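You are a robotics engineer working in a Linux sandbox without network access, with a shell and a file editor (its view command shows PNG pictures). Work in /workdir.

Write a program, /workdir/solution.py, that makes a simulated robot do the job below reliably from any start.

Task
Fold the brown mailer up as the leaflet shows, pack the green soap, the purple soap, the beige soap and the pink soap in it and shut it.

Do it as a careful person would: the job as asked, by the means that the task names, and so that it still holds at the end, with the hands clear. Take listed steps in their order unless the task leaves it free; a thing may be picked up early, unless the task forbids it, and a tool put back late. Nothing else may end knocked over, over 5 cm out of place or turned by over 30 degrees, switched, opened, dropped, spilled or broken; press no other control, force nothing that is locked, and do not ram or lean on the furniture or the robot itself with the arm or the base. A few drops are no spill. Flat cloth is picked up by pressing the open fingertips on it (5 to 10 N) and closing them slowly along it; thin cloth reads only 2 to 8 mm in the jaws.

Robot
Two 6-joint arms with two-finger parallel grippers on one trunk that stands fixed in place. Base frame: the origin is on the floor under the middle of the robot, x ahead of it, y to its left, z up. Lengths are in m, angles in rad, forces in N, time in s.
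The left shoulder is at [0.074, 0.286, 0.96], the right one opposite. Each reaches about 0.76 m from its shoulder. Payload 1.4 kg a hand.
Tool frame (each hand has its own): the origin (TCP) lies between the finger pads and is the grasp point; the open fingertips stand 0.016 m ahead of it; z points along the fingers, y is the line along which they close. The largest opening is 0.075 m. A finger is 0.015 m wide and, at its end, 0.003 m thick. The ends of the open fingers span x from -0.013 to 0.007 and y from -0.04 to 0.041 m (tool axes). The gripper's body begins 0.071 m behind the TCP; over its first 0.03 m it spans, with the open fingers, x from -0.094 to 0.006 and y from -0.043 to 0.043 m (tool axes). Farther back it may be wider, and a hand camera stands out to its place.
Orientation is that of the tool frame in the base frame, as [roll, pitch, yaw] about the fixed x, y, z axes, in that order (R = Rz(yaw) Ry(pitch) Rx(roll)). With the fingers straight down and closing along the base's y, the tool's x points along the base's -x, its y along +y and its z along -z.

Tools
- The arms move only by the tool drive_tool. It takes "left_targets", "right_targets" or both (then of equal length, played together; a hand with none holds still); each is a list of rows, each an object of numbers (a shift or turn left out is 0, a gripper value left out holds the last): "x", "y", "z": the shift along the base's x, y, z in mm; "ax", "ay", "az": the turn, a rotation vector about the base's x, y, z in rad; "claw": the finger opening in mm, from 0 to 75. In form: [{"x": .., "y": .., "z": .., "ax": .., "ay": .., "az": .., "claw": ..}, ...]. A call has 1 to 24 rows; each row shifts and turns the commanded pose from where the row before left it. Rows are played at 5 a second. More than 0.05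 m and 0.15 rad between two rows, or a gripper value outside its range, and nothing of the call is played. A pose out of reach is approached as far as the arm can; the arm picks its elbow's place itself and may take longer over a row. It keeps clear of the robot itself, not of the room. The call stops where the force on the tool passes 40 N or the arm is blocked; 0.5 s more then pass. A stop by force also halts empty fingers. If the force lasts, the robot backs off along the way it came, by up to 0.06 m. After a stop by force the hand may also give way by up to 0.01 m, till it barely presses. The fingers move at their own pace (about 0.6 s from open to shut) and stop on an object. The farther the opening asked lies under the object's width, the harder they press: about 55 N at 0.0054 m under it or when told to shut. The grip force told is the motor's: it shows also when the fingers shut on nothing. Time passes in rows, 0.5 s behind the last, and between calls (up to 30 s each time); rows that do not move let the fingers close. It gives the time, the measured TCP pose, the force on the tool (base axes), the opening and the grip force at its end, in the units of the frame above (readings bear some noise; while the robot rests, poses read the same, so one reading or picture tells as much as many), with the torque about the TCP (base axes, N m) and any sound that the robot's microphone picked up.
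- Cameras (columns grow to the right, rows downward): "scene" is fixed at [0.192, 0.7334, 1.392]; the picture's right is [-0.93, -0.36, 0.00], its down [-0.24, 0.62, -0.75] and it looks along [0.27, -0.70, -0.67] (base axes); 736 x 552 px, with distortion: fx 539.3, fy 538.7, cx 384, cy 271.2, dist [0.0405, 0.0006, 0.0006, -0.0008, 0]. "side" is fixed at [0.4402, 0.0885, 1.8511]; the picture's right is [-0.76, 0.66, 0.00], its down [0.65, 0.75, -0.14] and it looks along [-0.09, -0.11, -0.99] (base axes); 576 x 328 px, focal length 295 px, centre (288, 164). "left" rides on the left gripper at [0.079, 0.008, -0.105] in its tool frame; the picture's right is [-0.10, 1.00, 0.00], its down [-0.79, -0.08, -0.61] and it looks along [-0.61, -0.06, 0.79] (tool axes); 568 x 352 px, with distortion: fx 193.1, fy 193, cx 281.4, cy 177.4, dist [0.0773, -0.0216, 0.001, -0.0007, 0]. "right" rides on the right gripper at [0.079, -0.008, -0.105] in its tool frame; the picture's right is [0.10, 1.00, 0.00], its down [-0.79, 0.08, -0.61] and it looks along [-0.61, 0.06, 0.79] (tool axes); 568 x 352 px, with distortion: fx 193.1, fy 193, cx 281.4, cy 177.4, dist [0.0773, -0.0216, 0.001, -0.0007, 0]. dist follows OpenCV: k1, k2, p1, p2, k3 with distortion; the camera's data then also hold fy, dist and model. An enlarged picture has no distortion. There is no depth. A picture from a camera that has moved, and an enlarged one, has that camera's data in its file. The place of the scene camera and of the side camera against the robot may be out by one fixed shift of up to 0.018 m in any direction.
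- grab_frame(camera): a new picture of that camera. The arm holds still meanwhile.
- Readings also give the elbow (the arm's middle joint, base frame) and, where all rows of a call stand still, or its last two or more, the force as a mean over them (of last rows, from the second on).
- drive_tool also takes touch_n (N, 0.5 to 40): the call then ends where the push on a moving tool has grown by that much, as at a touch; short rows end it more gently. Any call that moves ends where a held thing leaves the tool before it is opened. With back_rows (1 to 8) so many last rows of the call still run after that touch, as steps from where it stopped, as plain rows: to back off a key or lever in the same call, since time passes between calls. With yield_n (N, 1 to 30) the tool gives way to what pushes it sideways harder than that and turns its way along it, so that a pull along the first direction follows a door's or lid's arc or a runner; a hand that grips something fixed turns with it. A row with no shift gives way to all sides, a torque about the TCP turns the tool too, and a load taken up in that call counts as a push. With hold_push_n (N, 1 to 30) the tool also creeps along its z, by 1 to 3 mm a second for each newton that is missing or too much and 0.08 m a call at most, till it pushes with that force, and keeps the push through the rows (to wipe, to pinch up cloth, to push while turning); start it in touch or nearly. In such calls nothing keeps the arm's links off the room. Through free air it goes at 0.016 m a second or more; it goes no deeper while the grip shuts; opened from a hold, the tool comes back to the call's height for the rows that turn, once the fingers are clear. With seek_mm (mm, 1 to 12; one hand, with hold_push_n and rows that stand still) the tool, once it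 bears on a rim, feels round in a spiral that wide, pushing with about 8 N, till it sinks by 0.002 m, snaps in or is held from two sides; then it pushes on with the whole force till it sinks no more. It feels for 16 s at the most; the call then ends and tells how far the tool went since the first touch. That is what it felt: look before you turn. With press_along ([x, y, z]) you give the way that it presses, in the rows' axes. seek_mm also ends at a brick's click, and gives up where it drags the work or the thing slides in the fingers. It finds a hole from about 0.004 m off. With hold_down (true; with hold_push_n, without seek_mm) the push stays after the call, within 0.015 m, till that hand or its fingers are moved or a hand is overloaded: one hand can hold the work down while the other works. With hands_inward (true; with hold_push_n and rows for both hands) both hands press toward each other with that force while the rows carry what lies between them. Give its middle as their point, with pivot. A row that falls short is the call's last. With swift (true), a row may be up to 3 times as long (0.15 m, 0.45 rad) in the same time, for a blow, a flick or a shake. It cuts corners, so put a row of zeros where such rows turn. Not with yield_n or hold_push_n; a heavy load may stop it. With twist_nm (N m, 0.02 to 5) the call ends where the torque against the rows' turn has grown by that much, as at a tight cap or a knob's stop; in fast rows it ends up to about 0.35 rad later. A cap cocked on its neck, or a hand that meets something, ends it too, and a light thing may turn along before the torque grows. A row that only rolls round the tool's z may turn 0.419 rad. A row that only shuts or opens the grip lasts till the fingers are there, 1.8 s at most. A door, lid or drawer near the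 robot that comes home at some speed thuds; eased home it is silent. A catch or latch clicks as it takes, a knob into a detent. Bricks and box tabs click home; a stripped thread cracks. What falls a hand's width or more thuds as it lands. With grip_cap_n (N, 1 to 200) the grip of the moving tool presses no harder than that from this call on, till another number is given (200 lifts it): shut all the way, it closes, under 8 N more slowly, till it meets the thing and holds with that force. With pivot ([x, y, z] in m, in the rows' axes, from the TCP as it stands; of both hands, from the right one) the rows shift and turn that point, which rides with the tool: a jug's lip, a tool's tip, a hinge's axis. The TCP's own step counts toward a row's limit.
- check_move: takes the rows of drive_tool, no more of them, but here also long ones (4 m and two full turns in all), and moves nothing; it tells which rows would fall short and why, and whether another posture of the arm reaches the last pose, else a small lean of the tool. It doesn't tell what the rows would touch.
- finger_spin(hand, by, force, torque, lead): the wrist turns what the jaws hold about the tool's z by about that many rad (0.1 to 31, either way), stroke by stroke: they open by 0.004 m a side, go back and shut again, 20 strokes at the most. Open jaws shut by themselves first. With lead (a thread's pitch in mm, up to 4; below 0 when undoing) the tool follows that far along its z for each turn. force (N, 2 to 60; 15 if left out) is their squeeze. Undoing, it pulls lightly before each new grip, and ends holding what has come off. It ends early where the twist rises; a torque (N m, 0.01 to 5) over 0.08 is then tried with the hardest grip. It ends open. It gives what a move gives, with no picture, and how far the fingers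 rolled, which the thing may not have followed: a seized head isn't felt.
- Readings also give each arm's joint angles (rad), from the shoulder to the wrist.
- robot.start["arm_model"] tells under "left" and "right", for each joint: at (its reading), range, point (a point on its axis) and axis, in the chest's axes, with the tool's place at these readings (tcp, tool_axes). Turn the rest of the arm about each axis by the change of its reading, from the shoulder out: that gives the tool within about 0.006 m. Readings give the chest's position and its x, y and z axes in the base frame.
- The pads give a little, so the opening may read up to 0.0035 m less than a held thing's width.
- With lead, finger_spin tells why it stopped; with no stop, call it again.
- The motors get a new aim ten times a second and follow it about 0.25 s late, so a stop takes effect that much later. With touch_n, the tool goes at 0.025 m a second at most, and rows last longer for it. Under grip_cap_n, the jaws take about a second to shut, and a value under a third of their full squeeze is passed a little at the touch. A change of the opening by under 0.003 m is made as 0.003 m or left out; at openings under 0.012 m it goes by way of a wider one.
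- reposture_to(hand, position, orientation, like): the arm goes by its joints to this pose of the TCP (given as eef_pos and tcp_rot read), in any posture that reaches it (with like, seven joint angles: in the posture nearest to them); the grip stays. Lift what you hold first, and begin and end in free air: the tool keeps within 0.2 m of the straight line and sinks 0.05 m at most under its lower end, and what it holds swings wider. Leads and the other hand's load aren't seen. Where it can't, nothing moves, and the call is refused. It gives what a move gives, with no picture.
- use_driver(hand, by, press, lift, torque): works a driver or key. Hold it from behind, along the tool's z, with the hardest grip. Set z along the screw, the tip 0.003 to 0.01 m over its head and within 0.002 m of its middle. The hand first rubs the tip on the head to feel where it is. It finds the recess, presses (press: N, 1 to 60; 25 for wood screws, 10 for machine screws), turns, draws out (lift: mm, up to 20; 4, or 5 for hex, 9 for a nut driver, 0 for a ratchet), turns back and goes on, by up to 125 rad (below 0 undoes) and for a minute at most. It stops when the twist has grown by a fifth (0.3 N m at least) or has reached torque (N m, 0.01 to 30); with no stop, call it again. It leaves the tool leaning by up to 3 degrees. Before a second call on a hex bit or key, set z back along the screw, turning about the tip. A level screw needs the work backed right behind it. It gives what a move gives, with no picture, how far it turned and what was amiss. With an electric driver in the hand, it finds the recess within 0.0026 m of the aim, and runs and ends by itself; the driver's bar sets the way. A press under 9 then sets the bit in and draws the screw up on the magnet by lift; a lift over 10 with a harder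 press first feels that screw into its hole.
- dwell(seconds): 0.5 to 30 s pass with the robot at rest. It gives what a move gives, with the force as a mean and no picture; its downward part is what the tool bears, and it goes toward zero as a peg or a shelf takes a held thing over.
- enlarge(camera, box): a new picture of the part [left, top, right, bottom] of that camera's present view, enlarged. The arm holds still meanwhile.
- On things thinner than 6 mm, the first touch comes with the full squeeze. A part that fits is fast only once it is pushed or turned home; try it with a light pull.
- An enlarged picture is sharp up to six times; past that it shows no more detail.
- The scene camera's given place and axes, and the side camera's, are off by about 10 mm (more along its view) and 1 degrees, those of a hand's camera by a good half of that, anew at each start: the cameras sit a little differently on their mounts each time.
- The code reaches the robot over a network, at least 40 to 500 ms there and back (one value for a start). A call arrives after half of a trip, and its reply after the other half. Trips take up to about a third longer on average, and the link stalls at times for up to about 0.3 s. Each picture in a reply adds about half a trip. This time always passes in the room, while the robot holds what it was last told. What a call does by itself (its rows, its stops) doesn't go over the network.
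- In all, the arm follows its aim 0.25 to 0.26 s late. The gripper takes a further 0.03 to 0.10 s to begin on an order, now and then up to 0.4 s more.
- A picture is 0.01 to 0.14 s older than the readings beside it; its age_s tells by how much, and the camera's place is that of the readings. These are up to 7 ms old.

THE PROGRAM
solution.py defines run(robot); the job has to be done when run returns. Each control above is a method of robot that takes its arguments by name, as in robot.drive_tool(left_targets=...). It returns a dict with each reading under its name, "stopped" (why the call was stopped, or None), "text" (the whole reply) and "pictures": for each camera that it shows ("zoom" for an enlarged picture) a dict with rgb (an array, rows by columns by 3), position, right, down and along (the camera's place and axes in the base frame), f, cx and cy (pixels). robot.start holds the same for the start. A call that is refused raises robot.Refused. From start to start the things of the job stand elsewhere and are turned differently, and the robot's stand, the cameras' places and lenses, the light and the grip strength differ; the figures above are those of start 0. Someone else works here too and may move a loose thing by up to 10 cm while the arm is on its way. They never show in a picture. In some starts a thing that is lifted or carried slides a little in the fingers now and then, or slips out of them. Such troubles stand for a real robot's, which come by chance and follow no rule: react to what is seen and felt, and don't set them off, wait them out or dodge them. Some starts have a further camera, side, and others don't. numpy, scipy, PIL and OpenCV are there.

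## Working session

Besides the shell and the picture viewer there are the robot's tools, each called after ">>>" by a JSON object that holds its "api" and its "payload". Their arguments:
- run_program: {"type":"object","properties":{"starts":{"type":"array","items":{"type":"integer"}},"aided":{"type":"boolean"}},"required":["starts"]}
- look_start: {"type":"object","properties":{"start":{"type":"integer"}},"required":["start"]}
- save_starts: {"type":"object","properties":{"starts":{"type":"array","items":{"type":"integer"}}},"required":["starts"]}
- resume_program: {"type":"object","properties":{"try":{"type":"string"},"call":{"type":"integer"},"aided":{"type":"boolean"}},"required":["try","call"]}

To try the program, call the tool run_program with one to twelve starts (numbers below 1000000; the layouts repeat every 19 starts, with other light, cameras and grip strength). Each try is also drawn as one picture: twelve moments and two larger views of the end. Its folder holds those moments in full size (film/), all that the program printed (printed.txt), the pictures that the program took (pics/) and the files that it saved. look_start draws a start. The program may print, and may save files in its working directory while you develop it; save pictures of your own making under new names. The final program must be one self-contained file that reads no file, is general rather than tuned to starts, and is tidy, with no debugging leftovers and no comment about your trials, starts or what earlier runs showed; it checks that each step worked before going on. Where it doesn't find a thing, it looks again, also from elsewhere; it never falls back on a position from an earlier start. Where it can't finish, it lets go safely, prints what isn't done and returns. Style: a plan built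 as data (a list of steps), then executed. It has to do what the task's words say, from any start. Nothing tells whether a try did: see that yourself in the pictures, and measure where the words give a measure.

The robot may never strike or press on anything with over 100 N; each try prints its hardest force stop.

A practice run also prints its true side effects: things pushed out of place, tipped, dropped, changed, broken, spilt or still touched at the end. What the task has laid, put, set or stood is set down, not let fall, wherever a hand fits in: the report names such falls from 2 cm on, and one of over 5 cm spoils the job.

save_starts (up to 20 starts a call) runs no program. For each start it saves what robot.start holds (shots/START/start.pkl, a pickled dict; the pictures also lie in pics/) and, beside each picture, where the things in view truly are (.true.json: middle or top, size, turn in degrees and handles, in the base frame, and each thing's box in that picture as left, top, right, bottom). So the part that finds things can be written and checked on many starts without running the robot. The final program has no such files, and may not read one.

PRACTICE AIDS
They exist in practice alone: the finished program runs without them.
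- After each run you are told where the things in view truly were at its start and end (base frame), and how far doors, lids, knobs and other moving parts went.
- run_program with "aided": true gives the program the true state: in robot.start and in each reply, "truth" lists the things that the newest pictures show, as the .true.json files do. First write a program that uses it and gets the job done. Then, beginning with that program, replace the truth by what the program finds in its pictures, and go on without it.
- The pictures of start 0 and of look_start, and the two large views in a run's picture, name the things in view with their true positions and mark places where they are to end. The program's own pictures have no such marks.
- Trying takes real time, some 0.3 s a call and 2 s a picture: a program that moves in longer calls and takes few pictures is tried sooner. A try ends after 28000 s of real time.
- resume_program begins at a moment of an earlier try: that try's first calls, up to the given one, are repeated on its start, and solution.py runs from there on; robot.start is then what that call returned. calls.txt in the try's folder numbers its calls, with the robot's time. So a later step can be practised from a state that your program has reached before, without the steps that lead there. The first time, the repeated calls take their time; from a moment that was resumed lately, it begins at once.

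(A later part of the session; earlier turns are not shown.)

```bash
cd /workdir && ls dev && wc -l dev/*.py solution.py && cat dev/bench.py
```

```text
arm.py
bench.py
blank.py
body.py
build.py
cam.py
debug.py
dry.py
dryall.sh
e0.py
e1.py
e2.py
e3.py
e4.py
ed.py
fake.py
final.py
hist.py
kin.py
last.sh
leaflets.pkl
lib.py
maps.py
mk.sh
mont.py
moved.py
old
pack.py
pics.py
place.py
plan.py
plot.py
redo.py
show.py
skills.py
soapfit.py
soaps.py
step.sh
table.py
track.py
   218 dev/arm.py
   316 dev/bench.py
   109 dev/blank.py
   144 dev/body.py
    12 dev/build.py
    59 dev/cam.py
   113 dev/debug.py
     3 dev/dry.py
    65 dev/e0.py
    46 dev/e1.py
    39 dev/e2.py
    32 dev/e3.py
    24 dev/e4.py
     9 dev/ed.py
    85 dev/fake.py
    20 dev/final.py
    14 dev/hist.py
   169 dev/kin.py
    16 dev/lib.py
    24 dev/maps.py
    11 dev/mont.py
    12 dev/moved.py
   193 dev/pack.py
     6 dev/pics.py
   144 dev/place.py
    89 dev/plan.py
    10 dev/plot.py
    21 dev/redo.py
    40 dev/show.py
   545 dev/skills.py
    32 dev/soapfit.py
    15 dev/soaps.py
   133 dev/table.py
   285 dev/track.py
  2386 solution.py
  5439 total


# ---------------------------------------------------------------- choosing hands and postures

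TURNS = np.array([rot(EZ * way) @ rot(EY * tilt) @ rot(EZ * roll) @ axes(-EZ, -EX)
                  for tilt in np.arange(0, 73, 12) * DEG
                  for way in np.arange(0, 360 if tilt else 1, 22.5) * DEG
                  for roll in np.arange(0, 360, 22.5) * DEG])
SIDE_OF = {"left": 1, "right": -1}
PARKED = {hand: frame(axes([0.25, 0.1 * side, -1], -EX), (0.34, 0.47 * side, 0.96)) for hand, side in SIDE_OF.items()}
LINE_OF_SIGHT, WATCH_OPENING = unit([-0.34, 0, 1]), 70 * MM
VIEWPOINTS = np.array([(0.25, 0.55, -0.8), (0.5, 0.4, -0.75), (0, 0.75, -0.65)])
TRUNK_ROOM = 27 * MM
TIP_MIDDLE = np.array([0.5, 0, 16]) * MM
GRIP_LEAVE, GRIP_OPENING, CARD_GRIP, HOLDING_PUSH = 42 * MM, 16 * MM, 200, 12


def finger_corners(depth):
    """Corners of the shut fingers, at their end and depth behind it, from the middle of their end."""
    return np.array([[x, side * (1.65 * MM + 0.176 * d), -d] for d in (0, depth)
                     for x in (5.5 * MM, -5.5 * MM - 0.92 * d) for side in (1, -1)])


def finger_reach(turns, way, depth):
    """How far the last stretch of the shut fingers reaches along the way, beyond the middle of their end."""
    return (np.swapaxes(turns @ finger_corners(depth).T, -1, -2) * way[..., None, :]).sum(-1).max(-1)


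def finger_slope(turns, way):
    return finger_reach(turns, way, 1) - finger_reach(turns, way, 0)


def touching(turns, point, way, depth=0):
    """Tool poses whose shut fingers end at the point and reach just as far along the way as it lies."""
    return frame(turns, point - turns @ TIP_MIDDLE - way * finger_reach(turns, way, depth)[..., None])


def straddling(across, inward, most, step=5):
    """Turns of a hand that closes along across, with its fingers within an angle of inward."""
    return np.array([rot(across * lean) @ axes(inward, np.cross(across, inward) * flip)
                     for lean in np.arange(-most, most + 1, step) * DEG for flip in (1, -1)])


def without(cloud, points, radius=0.02):
    return cloud[cKDTree(np.reshape(points, (-1, 3))).query(cloud)[0] > radius]


class Stroke(NamedTuple):
    """A motion of one hand that can be made with the hand turned in many ways."""

    course: Callable    # turns -> the key poses, from the one that it waits in, and how well each turn suits
    turns: np.ndarray
    scenes: list        # for each key pose, the points of the mailer that are to be kept clear of
    openings: list
    about: object = None
    press: float = 0    # how hard the hand bears down
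    alone: int = 0      # how many key poses are passed before the other hand comes
    takes: object = NOTHING     # the middle of the loose thing that it picks up


class Job(NamedTuple):
    """Something to be done by the best of several strokes, while the other hand may have a job that holds the mailer."""

    strokes: list
    perform: Callable   # takes the choice
    bends: tuple = ()   # the creases that it may change
    hold: object = None


class Choice(NamedTuple):
    score: float
    arm: Arm
    stroke: Stroke
    turn: np.ndarray

    def poses(self):
        return np.array(self.stroke.course(self.turn)[0])

    def cloud(self, first=0):
        arm, poses, openings = self.arm, self.poses()[first:], self.stroke.openings[first:]
        return arm_cloud(arm, np.array([*poses, arm.placed(arm.strained(arm.solve(poses[-1]), self.stroke.press))]), [*openings, openings[-1]])


class Way(NamedTuple):
    score: float
    job: Job
    work: Choice
    hold: Choice


class Bench(Driver):
    """Both arms at the table, with what is known of the things on it."""

    def __init__(self, robot):
        super().__init__(robot)
        self.tracker = Tracker(self.arms)
        self.fixed, self.tray, self.edge = NOTHING, None, None
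        self.soaps, self.lifted, self.packed = dict.fromkeys(SOAP_TINTS), set(), set()
        self.clicks = dict.fromkeys(SIDES, 0)
        self.squeezed = None    # the side whose rolled wall was last felt between the fingers
        self.swung = set()      # the creases that may have changed since the last survey
        self.shaken = False     # whether something has gone wrong since then
        self.caution = 1        # the share of their usual margins that the hands keep from things
        self.tried = {hand: [] for hand in HANDS}   # the postures in which this step was tried

    @property
    def things(self):
        """Points on all that is on the table besides the mailer and what is in it."""
        loose = [apply(pose, SOAP_SKIN[::3]) for name, pose in self.soaps.items() if pose is not None and name not in self.packed]
        if self.tray is not None and all(pose is None for pose in self.soaps.values()):
            loose = [thinned(MAP[self.tray], 10 * MM) + 0.025 * EZ]
        return np.vstack([self.fixed, *loose])

    def sight(self, arm):
        return Sight(arm, self.shoot(arm), self.other(arm))

    def look(self, arm):
        """Check on the mailer with one camera, shortly before that hand touches it."""
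        sight = self.sight(arm)
        before = apply(inv(self.tracker.box()) @ arm.pose(), TIP)
        self.tracker.update([sight])
        lost = self.tracker.share < 0.35 and not self.other(arm).holds
        if lost or norm(apply(inv(self.tracker.box()) @ arm.pose(), TIP) - before) > 0.02:
            raise Trouble("the mailer isn't where it was")
        return sight

    def watching(self, target, way, distance):
        """The stroke that holds the hand's camera where it sees the target along this way."""
        cloud = self.mailer_cloud()

        def course(turns):
            rays = turns @ LINE_OF_SIGHT
            pose = frame(turns, target - distance * rays - turns @ MOUNTS["left"][:3, 3])
            room = cKDTree(cloud).query(apply(pose, TIP), distance_upper_bound=0.07)[0]
            return [pose] * 2, 12 * (rays @ way - 1) + 2 * (turns[..., 0] @ EZ) - 10 * distance + 2 - 9 * (room < 0.06)
        return Stroke(course, TURNS, [cloud] * 2, [WATCH_OPENING] * 2)

    def watch(self, arms, target, way, distance=0.28):
        """Of these arms, take the one that gets there best to where it sees the target; gives that arm."""
        strokes = [self.watching(target, unit(way), distance + more) for more in (0, 0.06)]
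        choices = [self.best(arm, strokes, self.body(self.other(arm)) if self.other(arm).holds else NOTHING) for arm in arms if not arm.load]
        choice = max(filter(None, choices), key=lambda choice: choice.score, default=None)
        if choice and norm(choice.poses()[0][:3, 3] - choice.arm.aim[:3, 3]) > 0.02:
            self.travel(choice.arm, choice.poses()[0], WATCH_OPENING)
        return choice.arm if choice else arms[0]

    def watch_mailer(self, arm, way):
        cloud = self.mailer_cloud()
        return self.watch([arm], (cloud.min(0) + cloud.max(0)) / 2, way * [1, -SIDE_OF[arm.hand], 1])

    def make_out(self, arms):
        """Look at the mailer with these hands' cameras, from other sides if it isn't made out."""
        for way, least in zip(VIEWPOINTS, (0.84, 0.8, 0.7)):
            for arm in sorted(arms, key=lambda arm: norm(arm.aim[:3, 3] - self.tracker.box()[:3, 3])):
                self.watch_mailer(arm, way)
            if self.tracker.update([self.sight(arm) for arm in arms], sorted(self.swung), least):
                return
            self.swung.update([BASE, *np.nonzero(self.tracker.folds > 10 * DEG)[0]])
            self.tracker.doubt(10 * MM, self.swung, 4 * DEG)
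        raise Trouble("the mailer can't be made out")

    def survey(self):
        self.let_go()
        self.make_out(list(self.arms.values()))
        self.swung.clear()
        self.tracker.rivals = []

    def mailer_cloud(self, folds=None):
        return BLANK.cloud(self.tracker.frames(folds))

    def swept(self, stroke):
        """Where the mailer's panels go in a stroke."""
        return np.vstack([NOTHING, without(thinned(np.vstack(stroke.scenes), 4 * MM), self.mailer_cloud(), 8 * MM)])

    def body(self, arm):
        return arm_cloud(arm, np.array([arm.pose(), arm.placed(arm.order)]), arm.opening)

    def roomy(self, arm, stroke, poses, qs, some, clouds, other):
        """Those of some turns in which the stroke stays clear, and how clear. The robot itself goes by where the hands are told to be."""
        room = np.full(len(some), 2.5)
        for k, (opening, cloud) in enumerate(zip(stroke.openings, clouds)):
            if len(some):
                order = arm.strained(qs[k, some], stroke.press * (k > 0))
                room = np.minimum(room, trunk_gap(apply(chain(arm.hand, order)[0], shape(opening).hull)).min(1) / TRUNK_ROOM)
                room = np.minimum(room, clearance(arm, poses[k, some], opening, cloud) / self.caution)
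                if stroke.press and k == len(clouds) - 1:
                    room = np.minimum(room, clearance(arm, arm.placed(order), opening, other, floor=0))
                some, room = some[room >= 1], room[room >= 1]
        return some, room

    def best(self, arm, strokes, other=NOTHING):
        """The best way for this arm to make one of the strokes, clear of all things and the other arm's cloud."""
        found = None
        for stroke in strokes:
            poses, merit = stroke.course(stroke.turns)
            poses = np.array(poses)
            qs = arm.solve(poses)
            free = leeway(qs).min(0)
            score = merit + 2.5 * np.minimum(free, 0.3) - 0.1 * norm(qs[0] - arm.q)
            for q in self.tried[arm.hand]:
                score -= 0.7 * np.exp(-norm(qs[1] - q) ** 2 / 0.1)
            ranked = [i for i in np.argsort(-score) if free[i] > 0.07 and merit[i] > -5]
            things = without(self.things, stroke.takes, 0.036)
            clouds = [np.vstack([scene, things, NOTHING if k < stroke.alone else other]) for k, scene in enumerate(stroke.scenes)]
            for k in range(0, len(ranked), 64):
                some = np.array(ranked[k:k + 64])
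                if found and score[some[0]] + 1.5 < found.score:
                    break
                some, room = self.roomy(arm, stroke, poses, qs, some, clouds, other)
                for i, total in zip(some, score[some] + room - 1):
                    if not found or total > found.score:
                        found = Choice(total, arm, stroke, stroke.turns[i])
        return found

    def way_to(self, arm, goal, opening):
        return route(arm, goal, min(opening, arm.claw), np.vstack([self.mailer_cloud(), self.things]), self.body(self.other(arm)))

    def travel(self, arm, goal, opening):
        """Take the hand to the goal through free air; the other hand makes way if it has to."""
        other = self.other(arm)
        if not other.holds and clearance(other, other.pose()[None], other.claw, arm_cloud(arm, goal[None], opening), False)[0] < 0.02:
            self.park(other)
        try:
            way = self.way_to(arm, goal, opening)
        except Trouble:
            if other.holds:
                raise
            self.park(other)
            way = self.way_to(arm, goal, opening)
        arm.claw, before = min(opening, arm.claw), arm.q
        paces = np.interp(norm(np.array(way)[:, :3, 3] - goal[:3, 3]), (0.015, 0.07), (0.014, 0.03))
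        self.move(arm, way + way[-1:], pace=[*paces, 0.03], claws=[arm.claw] * len(way) + [opening])
        arm.learn_lags(before)

    def park(self, arm):
        self.move(arm, self.way_to(arm, PARKED[arm.hand], arm.claw), pace=0.035)

    def clear_for(self, choice):
        """Take the other hand away, if it is idle and near the stroke."""
        other, busy = self.other(choice.arm), np.vstack([choice.cloud(), self.swept(choice.stroke)])
        if not other.holds and clearance(other, other.pose()[None], other.claw, busy, False)[0] < 0.03:
            self.park(other)

    def arrive(self, choice):
        """Bring the hand to where its stroke begins, by what its camera sees there."""
        arm = choice.arm
        self.travel(arm, choice.poses()[0], choice.stroke.openings[0])
        self.look(arm)
        self.move(arm, choice.poses()[0], settle=1, within=2 * MM)
        arm.lead = np.zeros(3)

    def let_go(self):
        """Take the hands that are at work away from it, the holding one last."""
        for arm in sorted(self.arms.values(), key=lambda arm: arm.holds):
            if arm.lead is not None:
                self.release(arm)

    def ease(self, arm):
        """Let the creases that the hand keeps bent spring back slowly; a sudden start would tip the mailer over."""
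        (creases, rests), arm.bent, bent = arm.bent, None, self.tracker.folds.copy()
        grip = inv(self.tracker.frames()[creases[-1]]) @ arm.pose()
        self.tracker.folds[creases] = rests
        self.tracker.doubt(3 * MM, creases)
        poses = [self.tracker.frames(folds)[creases[-1]] @ grip for folds in np.linspace(bent, self.tracker.folds, 6)[1:]]
        self.move(arm, poses, np.outer(np.linspace(0.9, 0.2, 5), arm.force), pace=0.008)

    def release(self, arm):
        """Stop pushing, open the fingers if they hold card, and draw them back."""
        if arm.bent:
            self.ease(arm)
        self.move(arm, arm.pose())
        if arm.opening > arm.claw + 0.5 * MM and not arm.load:
            self.set_claw(arm, arm.opening + GRIP_OPENING)
        self.leave(arm, backed(arm.aim, GRIP_LEAVE))

    def leave(self, arm, poses, **options):
        self.move(arm, poses, **options)
        arm.lead = arm.anchor = None
        self.tracker.doubt(2 * MM)

    def grasp(self, choice):
        """Close the hand on the card; the light mailer falls in with it."""
        arm = choice.arm
        self.arrive(choice)
        self.move(arm, choice.poses()[1], pace=0.008, settle=1)
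        self.set_claw(arm, 0, grip_cap_n=CARD_GRIP)
        self.tracker.doubt(2 * MM)
        if not 0.6 * MM < arm.opening < 3.5 * MM:
            raise Trouble("the fingers missed the card")

    def plan(self, job):
        """The best hand and posture for the job and for its hold, or None."""
        pairs, holds = [], job.hold.strokes if job.hold else []
        for arm in self.arms.values():
            for stroke in job.strokes:
                work = self.best(arm, [stroke])
                hold = work and holds and self.best(self.other(arm), holds, np.vstack([work.cloud(), self.swept(stroke)]))
                if work and holds and not hold:
                    fingers = shape(0).skin[shape(0).skin[:, 2] > -0.04]
                    hold = self.best(self.other(arm), holds, np.vstack([*apply(work.poses(), fingers), self.swept(stroke)]))
                    work = hold and self.best(arm, [stroke], hold.cloud(hold.stroke.alone))
                if work:
                    pairs.append(Way(work.score + (0.5 * hold.score if hold else 0), job, work, hold))
        return max(pairs, key=lambda way: way.score, default=None)

    def do(self, way):
        self.swung.update(way.job.bends)
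        for choice in filter(None, (way.work, way.hold)):
            self.tried[choice.arm.hand].append(choice.arm.solve(choice.poses()[1]))
        if way.hold:
            self.swung.update(way.job.hold.bends)
            self.clear_for(way.hold)
            way.job.hold.perform(way.hold)
            way.hold.arm.anchor = apply(way.hold.arm.reading, TIP)
        self.clear_for(way.work)
        way.job.perform(way.work)
```

```bash
cd /workdir && cat dev/place.py dev/pack.py dev/plan.py
```

```text
# ---------------------------------------------------------------- where the work is done

OVERVIEWS = [((0.31, 0.2, 1.0), 5), ((0.36, 0.14, 1.03), 20), ((0.3, 0.33, 1.01), 8), ((0.4, 0.25, 1.0), 12)]
STRIDE = np.array([0.02, 0.02, 10 * DEG])
STRIDES = np.argwhere(np.ones((21, 35, 25))) - (10, 17, 12)
CAUTIONS = (1, 0.5)
SLIDING_ROOM, LEAST_INSET, FETCHING, TABLE_FRICTION = 18 * MM, 5 * MM, 2.5, 0.35


class Worker(Folder):
    """Finds the things, and takes the mailer to where the hands can do each job."""

    def overview(self, place, tilt):
        for arm in self.arms.values():
            goal = frame(rot(-EY * tilt * DEG) @ axes(-EZ, -EX), np.multiply(place, [1, SIDE_OF[arm.hand], 1]))
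            self.travel(arm, goal, WATCH_OPENING)
        return [self.sight(arm) for arm in self.arms.values()]

    def calibrate(self):
        """Find where each hand's camera sits, from how it sees the fingers."""
        self.restart()
        for arm in self.arms.values():
            for x, y, z in ((0.4, 0.24, 0.93), (0.34, 0.3, 0.9), (0.35, 0.15, 0.92)):
                self.move(arm, frame(axes(-EZ, -EX), (x, y * SIDE_OF[arm.hand], z)), pace=0.03)
                shots = []
                for opening in (0.075, 0.05, 0.025):
                    self.set_claw(arm, opening)
                    shots.append((self.shoot(arm), arm.opening))
                arm.mount, share = find_mount(MOUNTS[arm.hand], shots)
                if share > 0.6:
                    break
            else:
                raise Trouble(f"the {arm.hand} camera doesn't show its fingers")

    def explore(self):
        """Find the blank, the table's edge in front of it, the leaflet and the tray."""
        self.calibrate()
        for place, tilt in OVERVIEWS:
            near = self.overview(place, tilt)
            for (_, *self.tracker.place[:]), k in sorted(((find_blank(sight), k) for k, sight in enumerate(near)), reverse=True):
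                if self.tracker.update([near[k]]):
                    self.tracker.update([self.sight(self.watch_mailer(near[1 - k].arm, VIEWPOINTS[0]))])
                    far = self.overview((0.47, 0.2, 0.98), 28)
                    tray, self.edge = find_tray(near + far), self.mailer_cloud()[:, 0].min()
                    if tray.any():
                        self.tray, self.fixed = tray, np.vstack([find_leaflet(far, self.edge), rim_of(tray) + 8 * MM * EZ])
                        return
                    break
        raise Trouble("the blank or the tray is nowhere to be seen")

    def inset(self, places):
        """How far the base would lie from the table's edge at these places."""
        return apply(frame(rot(places[:, 2:] * EZ), places), BLANK.outline[0])[..., 0].min(1) - self.edge

    def room_at(self, places):
        """How far the mailer would be from other things, the trunk and the table's edge at these places."""
        motions = frame(rot(places[:, 2:] * EZ), places * [1, 1, 0] + (TABLE + MM) * EZ).astype(np.float32)
        rim = apply(inv(self.tracker.box()), self.mailer_cloud()[:len(BLANK.points):4])
        gaps = cKDTree(self.things).query(MAP[:, :, None] + np.outer(np.arange(9) * 0.02, EZ), distance_upper_bound=0.1)[0]
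        covered = self.tray | (cKDTree(self.fixed[self.fixed[:, 2] > TABLE + 0.01, :2]).query(MAP[..., :2])[0] < 6 * MM)
        gaps[..., 0] = np.minimum(gaps[..., 0], MAP_CELL * (ndimage.distance_transform_edt(~covered) - ndimage.distance_transform_edt(covered)))
        room = self.inset(places) + SLIDING_ROOM - 2 * LEAST_INSET
        for points in apply(motions, rim).swapaxes(0, 1):
            cells = np.clip(np.round((points - MAP[0, 0]) / (MAP_CELL, MAP_CELL, 0.02)), 0, np.array(gaps.shape) - 1).astype(int)
            room = np.minimum.reduce([room, gaps[tuple(cells.T)], trunk_gap(points)])
        return room

    def handles(self):
        """The grips by which the mailer can be carried."""
        if self.angle("front wall") > 60:
            return FRONT_GRIPS
        return [grip for side in SIDES for grip in EAR_GRIPS[side] if self.angle(f"{side} back ear") > 60]

    def sites(self, station):
        """Ways along which the mailer can be slid, to ever less handy places; the empty way leaves it where it is."""
        cells = STRIDES if self.handles() else STRIDES[STRIDES[:, 2] == 0]
        room, strides = self.room_at(self.tracker.place + cells * STRIDE), norm(cells)
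        cells = cells[room >= np.minimum(room[strides == 0] + MM * (strides - 2), SLIDING_ROOM)]
        places, here, tree = self.tracker.place + cells * STRIDE, norm(cells).argmin(), cKDTree(cells)
        far, came = dijkstra(tree.sparse_distance_matrix(tree, 1.8, output_type="coo_matrix"), indices=here, return_predecessors=True)
        cost = 0.2 * far + FETCHING * (far > 0) + (0 if station is None else norm((places - station) / STRIDE))
        cost += 4 * FETCHING * (self.inset(places) < LEAST_INSET)
        for _ in range(40):
            way = [cost.argmin()]
            if cost[way[0]] == np.inf:
                return
            cost[(norm(cells - cells[way[0]]) < 1.9) & ((far > 0) | (way[0] == here))] = np.inf
            while way[0] != here:
                way.insert(0, came[way[0]])
            yield places[way[1:]]

    def site_for(self, jobs, station):
        """The way to the handiest place at which one of the jobs can be done, and how it is done there."""
        here = self.tracker.place.copy()
        for self.caution, places in itertools.product(CAUTIONS, self.sites(station)):
            self.tracker.place[:] = [here, *places][-1]
            way = next(filter(None, map(self.plan, filter(None, (make() for make in jobs)))), None)
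            self.tracker.place[:] = here
            if way:
                return places, way
        raise OutOfReach("the hands can't get at it")

    def carrying(self, hold, places):
        """A hold on the mailer that goes on to take it through these places."""
        motions = [on_table(*place) @ inv(self.tracker.box()) for place in places]

        def course(turns):
            poses, merit = hold.course(turns)
            return [*poses, *(motion @ poses[-1] for motion in motions)], merit
        return hold._replace(course=course, scenes=hold.scenes + [NOTHING] * len(places), openings=hold.openings + hold.openings[-1:] * len(places))

    def carry(self, places):
        """Slide the mailer along the places, as far as one hand can take it."""
        def perform(work):
            hold.perform(work)
            arm, motions = work.arm, np.array([on_table(*place) for place in places[:count]]) @ inv(self.tracker.box())
            poses = np.array([arm.aim, *(motions @ arm.aim)])
            drags = TABLE_FRICTION * work.stroke.press * unit(np.diff(apply(poses, TIP), axis=0))
            self.move(arm, poses, arm.force + np.vstack([drags[:1], drags]), settle=3, within=4 * MM)
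            self.probe(arm, f'carried miss{arm.miss() / MM}')
            self.tracker.place[:] = places[count - 1] + arm.miss() * [1, 1, 0]
            self.expect(self.tracker.folds, [], 6 * MM)
        for hold in filter(None, (self.handles() and self.grip(self.handles(), 3), self.press(BASE_PRESSES[:3], 9))):
            for count in range(len(places), 0, -1):
                if way := self.plan(Job([self.carrying(stroke, places[:count]) for stroke in hold.strokes], perform, hold.bends)):
                    return self.do(way)
        raise OutOfReach("no hand can move the mailer")

    def work(self, station, *jobs):
        """Do the first of the jobs that can be done, near the station; the mailer is slid there first."""
        for carried in range(7):
            places, way = self.site_for(jobs, station if carried < 4 else None)
            if not len(places):
                return self.do(way)
            self.carry(places)
            self.survey()
        raise Trouble("the mailer doesn't come to where it is wanted")

    def fold(self, station, *jobs):
        """Do one of the jobs and see what came of it; a mailer that has tipped onto its lid is righted instead."""
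        self.work(station, *((self.righting, lambda: self.back_wall("back wall")) if self.tracker.folds[BASE] else jobs))
        self.survey()


# ---------------------------------------------------------------- packing

class Slot(NamedTuple):
    """A soap's place in the mailer, where the fingertips lie on it (mm), and the leans that keep the hand off the lid."""

    place: tuple
    tips: tuple
    leans: tuple


class Load(NamedTuple):
    """A soap in a hand; its poses are turned so that the fingers close along their x."""

    name: str
    turn: float
    held: np.ndarray
    origin: np.ndarray
    goal: np.ndarray    # where it is to lie, if not in the mailer


SLOTS = dict(zip(SOAP_TINTS, [Slot((x, 26, 11), (0, -11, 0), (39, 42)) for x in (-32, 32)]
                 + [Slot((x, -22, 11), (0, 8, -2), (18, 21, 24, 27, 30, 33)) for x in (-32, 32)]))
SOAP_GRIP, SOAP_ROOM, SOAP_SQUEEZE, SOAP_LET_GO = 20, 14 * MM, 8 * MM, 6 * MM
SOAP_VIEWPOINTS = np.array([(0.3, 0, -0.9), (0.4, 0.6, -0.7), (0.4, -0.6, -0.7), (0.75, 0, -0.65)])


def span(turn):
    return np.abs(rot(EZ * turn) @ SOAP)[0]


class Packer(Worker):
    """The ways in which the hands find the soaps and put them in the mailer."""

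    def note_soaps(self, sight, name):
        """Take this soap's place from the picture, and those of the others on the tray that aren't known yet."""
        taken = np.vstack([self.fixed[self.fixed[:, 2] > TABLE + 0.03] * [1, 1, 0] + ON_TRAY * EZ,
                           *(apply(self.tracker.box(), np.array(SLOTS[each].place) * MM) for each in self.packed)])
        self.soaps[name] = pose = find_soap(sight, name, self.soaps[name], taken)
        if pose is not None and np.all(np.abs(apply(inv(self.tracker.box()), pose[:3, 3])[:2]) < (0.055, 0.04)):
            if name in self.lifted:
                self.packed.add(name)
            else:
                self.soaps[name] = None
        for other in (other for other, known in self.soaps.items() if known is None and other not in {name, *self.packed}):
            pose = find_soap(sight, other, None, taken)
            if pose is not None and norm(MAP[self.tray] - pose[:3, 3]).min() < 0.03:
                self.soaps[other] = pose

    def look_for(self, name, way):
        """Look along the way for the soap: where it was last, then on the tray, in the mailer and between the two."""
        box, tray, last = self.tracker.box(), MAP[self.tray].mean(0), self.soaps[name]
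        for target in ([] if last is None else [last[:3, 3]]) + [tray, box[:3, 3], (tray + box[:3, 3]) / 2]:
            inside = norm(target - box[:3, 3]) < 0.07
            sight = self.sight(self.watch(list(self.arms.values()), target, way + inside * (0.3 * box[:3, 1] - EZ), 0.24))
            self.tracker.update([sight])
            self.note_soaps(sight, name)
            if self.soaps[name] is not None:
                return True
        return False

    def seek(self, name):
        if not any(self.look_for(name, way) for way in SOAP_VIEWPOINTS):
            raise Trouble(f"the {name} is nowhere to be seen")

    def putting(self, name, goal, held):
        """Tool poses that take the soap, so held, from above its goal down onto it."""
        if goal is None:
            x, y, z = SLOTS[name].place
            way = self.tracker.box() @ frame(p=np.array([(x, -25, 80), (x, y - 6, z + 22), (x, y - 5, z + 4), (x, y, z)]) * MM)
        else:
            way = shifted(goal, np.outer([60, 22, 4, 0], EZ) * MM)
        return [pose @ inv(held) for pose in way]

    def moving(self, name, turn, tips, leans, goal=None, origin=None):
        """The stroke that takes the soap, with the fingertips at this place on it, and sets it down."""
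        def course(turns):
            local = frame(turns, np.array(tips) * MM - turns @ TIP)
            taken = (self.soaps[name] if origin is None else origin) @ frame(rot(EZ * turn)) @ local
            return [shifted(taken, 0.055 * EZ), taken, *self.putting(name, goal, inv(local))], -turns[..., 2, 2]
        turns = np.array([rot(EX * lean * DEG) @ axes(-EZ, -EY) for lean in leans])
        scenes = [self.mailer_cloud()] * 3 + [NOTHING] * 3
        return Stroke(course, turns, scenes, [span(turn) + SOAP_ROOM] * 2 + [span(turn)] * 4, (name, turn, goal), takes=self.soaps[name][:3, 3])

    def packing(self, name):
        """Pick the soap up, in a grip that also suits its place in the mailer."""
        return Job([self.moving(name, turn, *SLOTS[name][1:]) for turn in (0, np.pi)], self.take)

    def handy(self, arm, name):
        """Poses in which this arm could take the soap for packing, where it lies or on a free part of the tray; the best come first."""
        others = [pose[:3, 3] for each, pose in self.soaps.items() if pose is not None and each != name] + [NOTHING[0]]
        free, goals = without(MAP[ndimage.binary_erosion(self.tray, iterations=9)] * [1, 1, 0] + ON_TRAY * EZ, others, 0.07), []
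        for place in [*free[np.argsort(norm(free - SHOULDER[arm.hand] - 0.39 * EX))[:1]], self.soaps[name][:3, 3]]:
            outward = np.arctan2(*(place - SHOULDER[arm.hand])[1::-1]) - np.pi / 2
            for aside in range(-60, 61, 15):
                goal = frame(rot(EZ * (outward + aside * DEG)), place)
                if again := self.best(arm, [self.moving(name, 0, *SLOTS[name][1:], goal, goal)]):
                    goals.append((again.score, goal))
        return [goal for _, goal in sorted(goals, key=lambda each: -each[0])]

    def shifting(self, name):
        """Pick the soap up, to lay it handy for the nearer arm or, if that hasn't helped, for the other one."""
        first, second = sorted(self.arms.values(), key=lambda arm: norm(MAP[self.tray].mean(0) - SHOULDER[arm.hand]), reverse=name in self.lifted)
        goals = self.handy(first, name) or self.handy(second, name)
        return Job([self.moving(name, turn * DEG, (0, 0, -2), range(0, 49, 6), goal @ frame(rot(EZ * (turn + end) * DEG)))
                    for goal in goals[:4] for turn in (0, 90, 180, 270) for end in (0, 180)], self.take)

    def take(self, work):
        arm, (name, turn, goal) = work.arm, work.stroke.about
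        self.travel(arm, work.poses()[0], span(turn) + SOAP_ROOM)
        for _ in range(3):
            self.soaps[name], _ = fit_soap(self.sight(arm), name, self.soaps[name], NEARBY)
            if self.soaps[name] is None:
                raise Trouble(f"the {name} isn't where it was")
            off = norm(work.poses()[0][:3, 3] - arm.aim[:3, 3])
            self.move(arm, work.poses()[0], settle=1, within=2 * MM)
            if off < 8 * MM:
                break
        taken, origin, arm.lead = work.poses()[1], self.soaps[name] @ frame(rot(EZ * turn)), np.zeros(3)
        self.move(arm, shifted(taken, 0.022 * EZ), pace=0.01, settle=1, within=2 * MM)
        self.move(arm, taken, pace=0.008, settle=1)
        self.probe(arm, f'at soap miss{arm.miss() / MM}')
        for _ in range(2):
            self.set_claw(arm, span(turn) - SOAP_SQUEEZE, grip_cap_n=SOAP_GRIP)
        self.soaps[name] = None
        if abs(arm.opening + MM - span(turn)) > 4 * MM:
            self.set_claw(arm, span(turn) + SOAP_ROOM)
            raise Trouble(f"the fingers missed the {name}")
        arm.load = Load(name, turn, inv(taken) @ origin, origin, goal)
        self.lifted.add(name)
        self.leave(arm, shifted(taken, 0.07 * EZ))

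    def put(self, arm):
        """Carry the held soap to its goal and set it down; if it comes to lie on something, draw it off that."""
        name, turn, held, _, goal = arm.load
        self.travel(arm, self.putting(name, goal, held)[0], arm.claw)
        if goal is None:
            self.look(arm)
        poses = np.array(self.putting(name, goal, held))
        self.move(arm, poses[0], settle=1, within=2 * MM)
        self.move(arm, poses[1], pace=0.01, settle=2, within=2 * MM)
        if arm.opening < span(turn) - 5 * MM:
            arm.load = None
            self.move(arm, poses[0])
            raise Trouble(f"the {name} has slipped out")
        self.move(arm, poses[2], pace=0.005)
        if arm.miss()[2] > 9 * MM:
            self.move(arm, shifted(poses[1:3], -7 * MM * self.tracker.box()[:3, 1]), pace=0.005)
        self.move(arm, poses[3], -3 * EZ, pace=0.005)
        self.probe(arm, f'put miss{arm.miss() / MM}')
        if arm.miss()[2] > 13 * MM:
            self.move(arm, poses[1::-1])
            raise Trouble(f"something is in the way of the {name}")
        if arm.miss()[2] > 5 * MM:
            self.move(arm, shifted(arm.aim, arm.miss()[2] * EZ), -3 * EZ)
        arm.load, self.soaps[name] = None, poses[-1] @ held @ frame(rot(-EZ * turn))
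        self.set_claw(arm, span(turn) + SOAP_LET_GO)
        self.move(arm, poses[1::-1])
        self.tracker.doubt(3 * MM)

    def pack(self, station, name):
        """Take the soap a step on its way into the mailer, and see where it lies then.
        One that was let go in the mailer and is seen nowhere lies hidden by its walls."""
        if not any(arm.load for arm in self.arms.values()):
            if self.soaps[name] is None:
                return self.seek(name)
            try:
                self.work(station, lambda: self.packing(name))
            except OutOfReach:
                self.work(None, lambda: self.shifting(name))
        arm = next(arm for arm in self.arms.values() if arm.load)
        inside = arm.load.goal is None
        self.put(arm)
        if not inside:
            self.seek(name)
        elif not self.look_for(name, SOAP_VIEWPOINTS[0]):
            self.packed.add(name)

    def recover(self):
        if self.shaken and self.tray is not None:
            self.survey()
        self.shaken = False

    def retire(self):
        """Set down what is still held, and take the hands away."""
        for arm in self.arms.values():
            with contextlib.suppress(Trouble, self.robot.Refused):
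                self.let_go()
                if arm.load:
                    arm.load = arm.load._replace(goal=arm.load.origin)
                    self.put(arm)
                self.park(arm)


# ---------------------------------------------------------------- the plan

SQUARE, ASKEW = np.array([0.41, 0.05, -90 * DEG]), np.array([0.42, 0.08, -35 * DEG])
PACKING = np.array([0.42, 0.08, -45 * DEG])


class Step(NamedTuple):
    what: str
    done: Callable      # these two take the packer
    act: Callable
    tries: int = 5
    needed: bool = True


def folding(name, least, station, *jobs, **options):
    """The step that works a crease till it rests at the angle least."""
    return Step(f"folding the {name}", lambda packer: packer.angle(name) >= least,
                lambda packer: packer.fold(station, *(functools.partial(job, packer, name) for job in jobs)), **options)


def raise_handle(packer):
    """The flat blank can only be dragged; a raised wall or ear lets the hands turn it, too."""
    jobs = [(job, name) for name in RIMS for job in (Packer.front_wall if "wall" in name else Packer.back_ear, Packer.pinch)]
    packer.fold(None, *(functools.partial(job, packer, name) for job, name in jobs))


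def creasing(side):
    return Step(f"creasing the top of the {side} wall", lambda packer: packer.angle(f"{side} wall top") + packer.angle(f"{side} inner wall") > 45,
                lambda packer: packer.fold(SQUARE + (0, 0, SIDES[side] * 8 * DEG), lambda: packer.iron(side)), 7)


def rolling(side):
    return Step(f"rolling the {side} wall in", lambda packer: packer.rolled(side),
                lambda packer: packer.fold(SQUARE, lambda: packer.seat(side) or packer.roll(side)), 7)


def packing(name):
    return Step(f"packing the {name}", lambda packer: name in packer.packed, lambda packer: packer.pack(PACKING, name), 8)


PLAN = [
    Step("finding the mailer", lambda packer: packer.tray is not None, Packer.explore, 2),
    Step("raising a panel to hold the blank by", Packer.handles, raise_handle, 12),
    folding("front wall", 81, SQUARE, Packer.front_wall, Packer.pinch, tries=8),
    folding("right back ear", 66, SQUARE, Packer.back_ear, Packer.pinch, tries=8),
    folding("left back ear", 66, SQUARE, Packer.back_ear, Packer.pinch, tries=8),
    folding("back wall", 38, SQUARE, Packer.back_wall, Packer.held_back_wall),
    folding("right front ear", FRONT_EAR_IN, SQUARE, Packer.front_ear),
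    folding("left front ear", FRONT_EAR_IN, SQUARE, Packer.front_ear),
    folding("right outer wall", 35, SQUARE, Packer.outer_wall, tries=7),
    folding("left outer wall", 35, SQUARE, Packer.outer_wall, tries=7),
    folding("front wall", 84.5, SQUARE, Packer.upright, tries=2, needed=False),
    creasing("right"),
    rolling("right"),
    creasing("left"),
    rolling("left"),
    *map(packing, SOAP_TINTS),
    folding("right wing", 78, SQUARE, Packer.wing),
    folding("left wing", 78, SQUARE, Packer.wing),
    folding("tuck flap", 55, SQUARE, Packer.flap),
    folding("lid", 38, ASKEW, Packer.lid),
    folding("lid", 85, ASKEW, Packer.tuck),
]


def carry_out(packer, step):
    """Try the step till it is seen to be done; after trouble, let go and look afresh."""
    packer.tried = {hand: [] for hand in HANDS}
    for _ in range(step.tries):
        try:
            packer.recover()
            if step.done(packer):
                return True
            step.act(packer)
        except (Trouble, packer.robot.Refused) as trouble:
            print(f"{step.what}: {trouble}")
            packer.shaken = True
    return not step.needed or not packer.shaken and step.done(packer)


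def run(robot):
    packer = Packer(robot)
    undone = list(PLAN)
    while undone and carry_out(packer, undone[0]):
        del undone[0]
    packer.retire()
    print("Not done: " + ", ".join(dict.fromkeys(step.what for step in undone)) if undone else "The mailer is packed and shut.")
```

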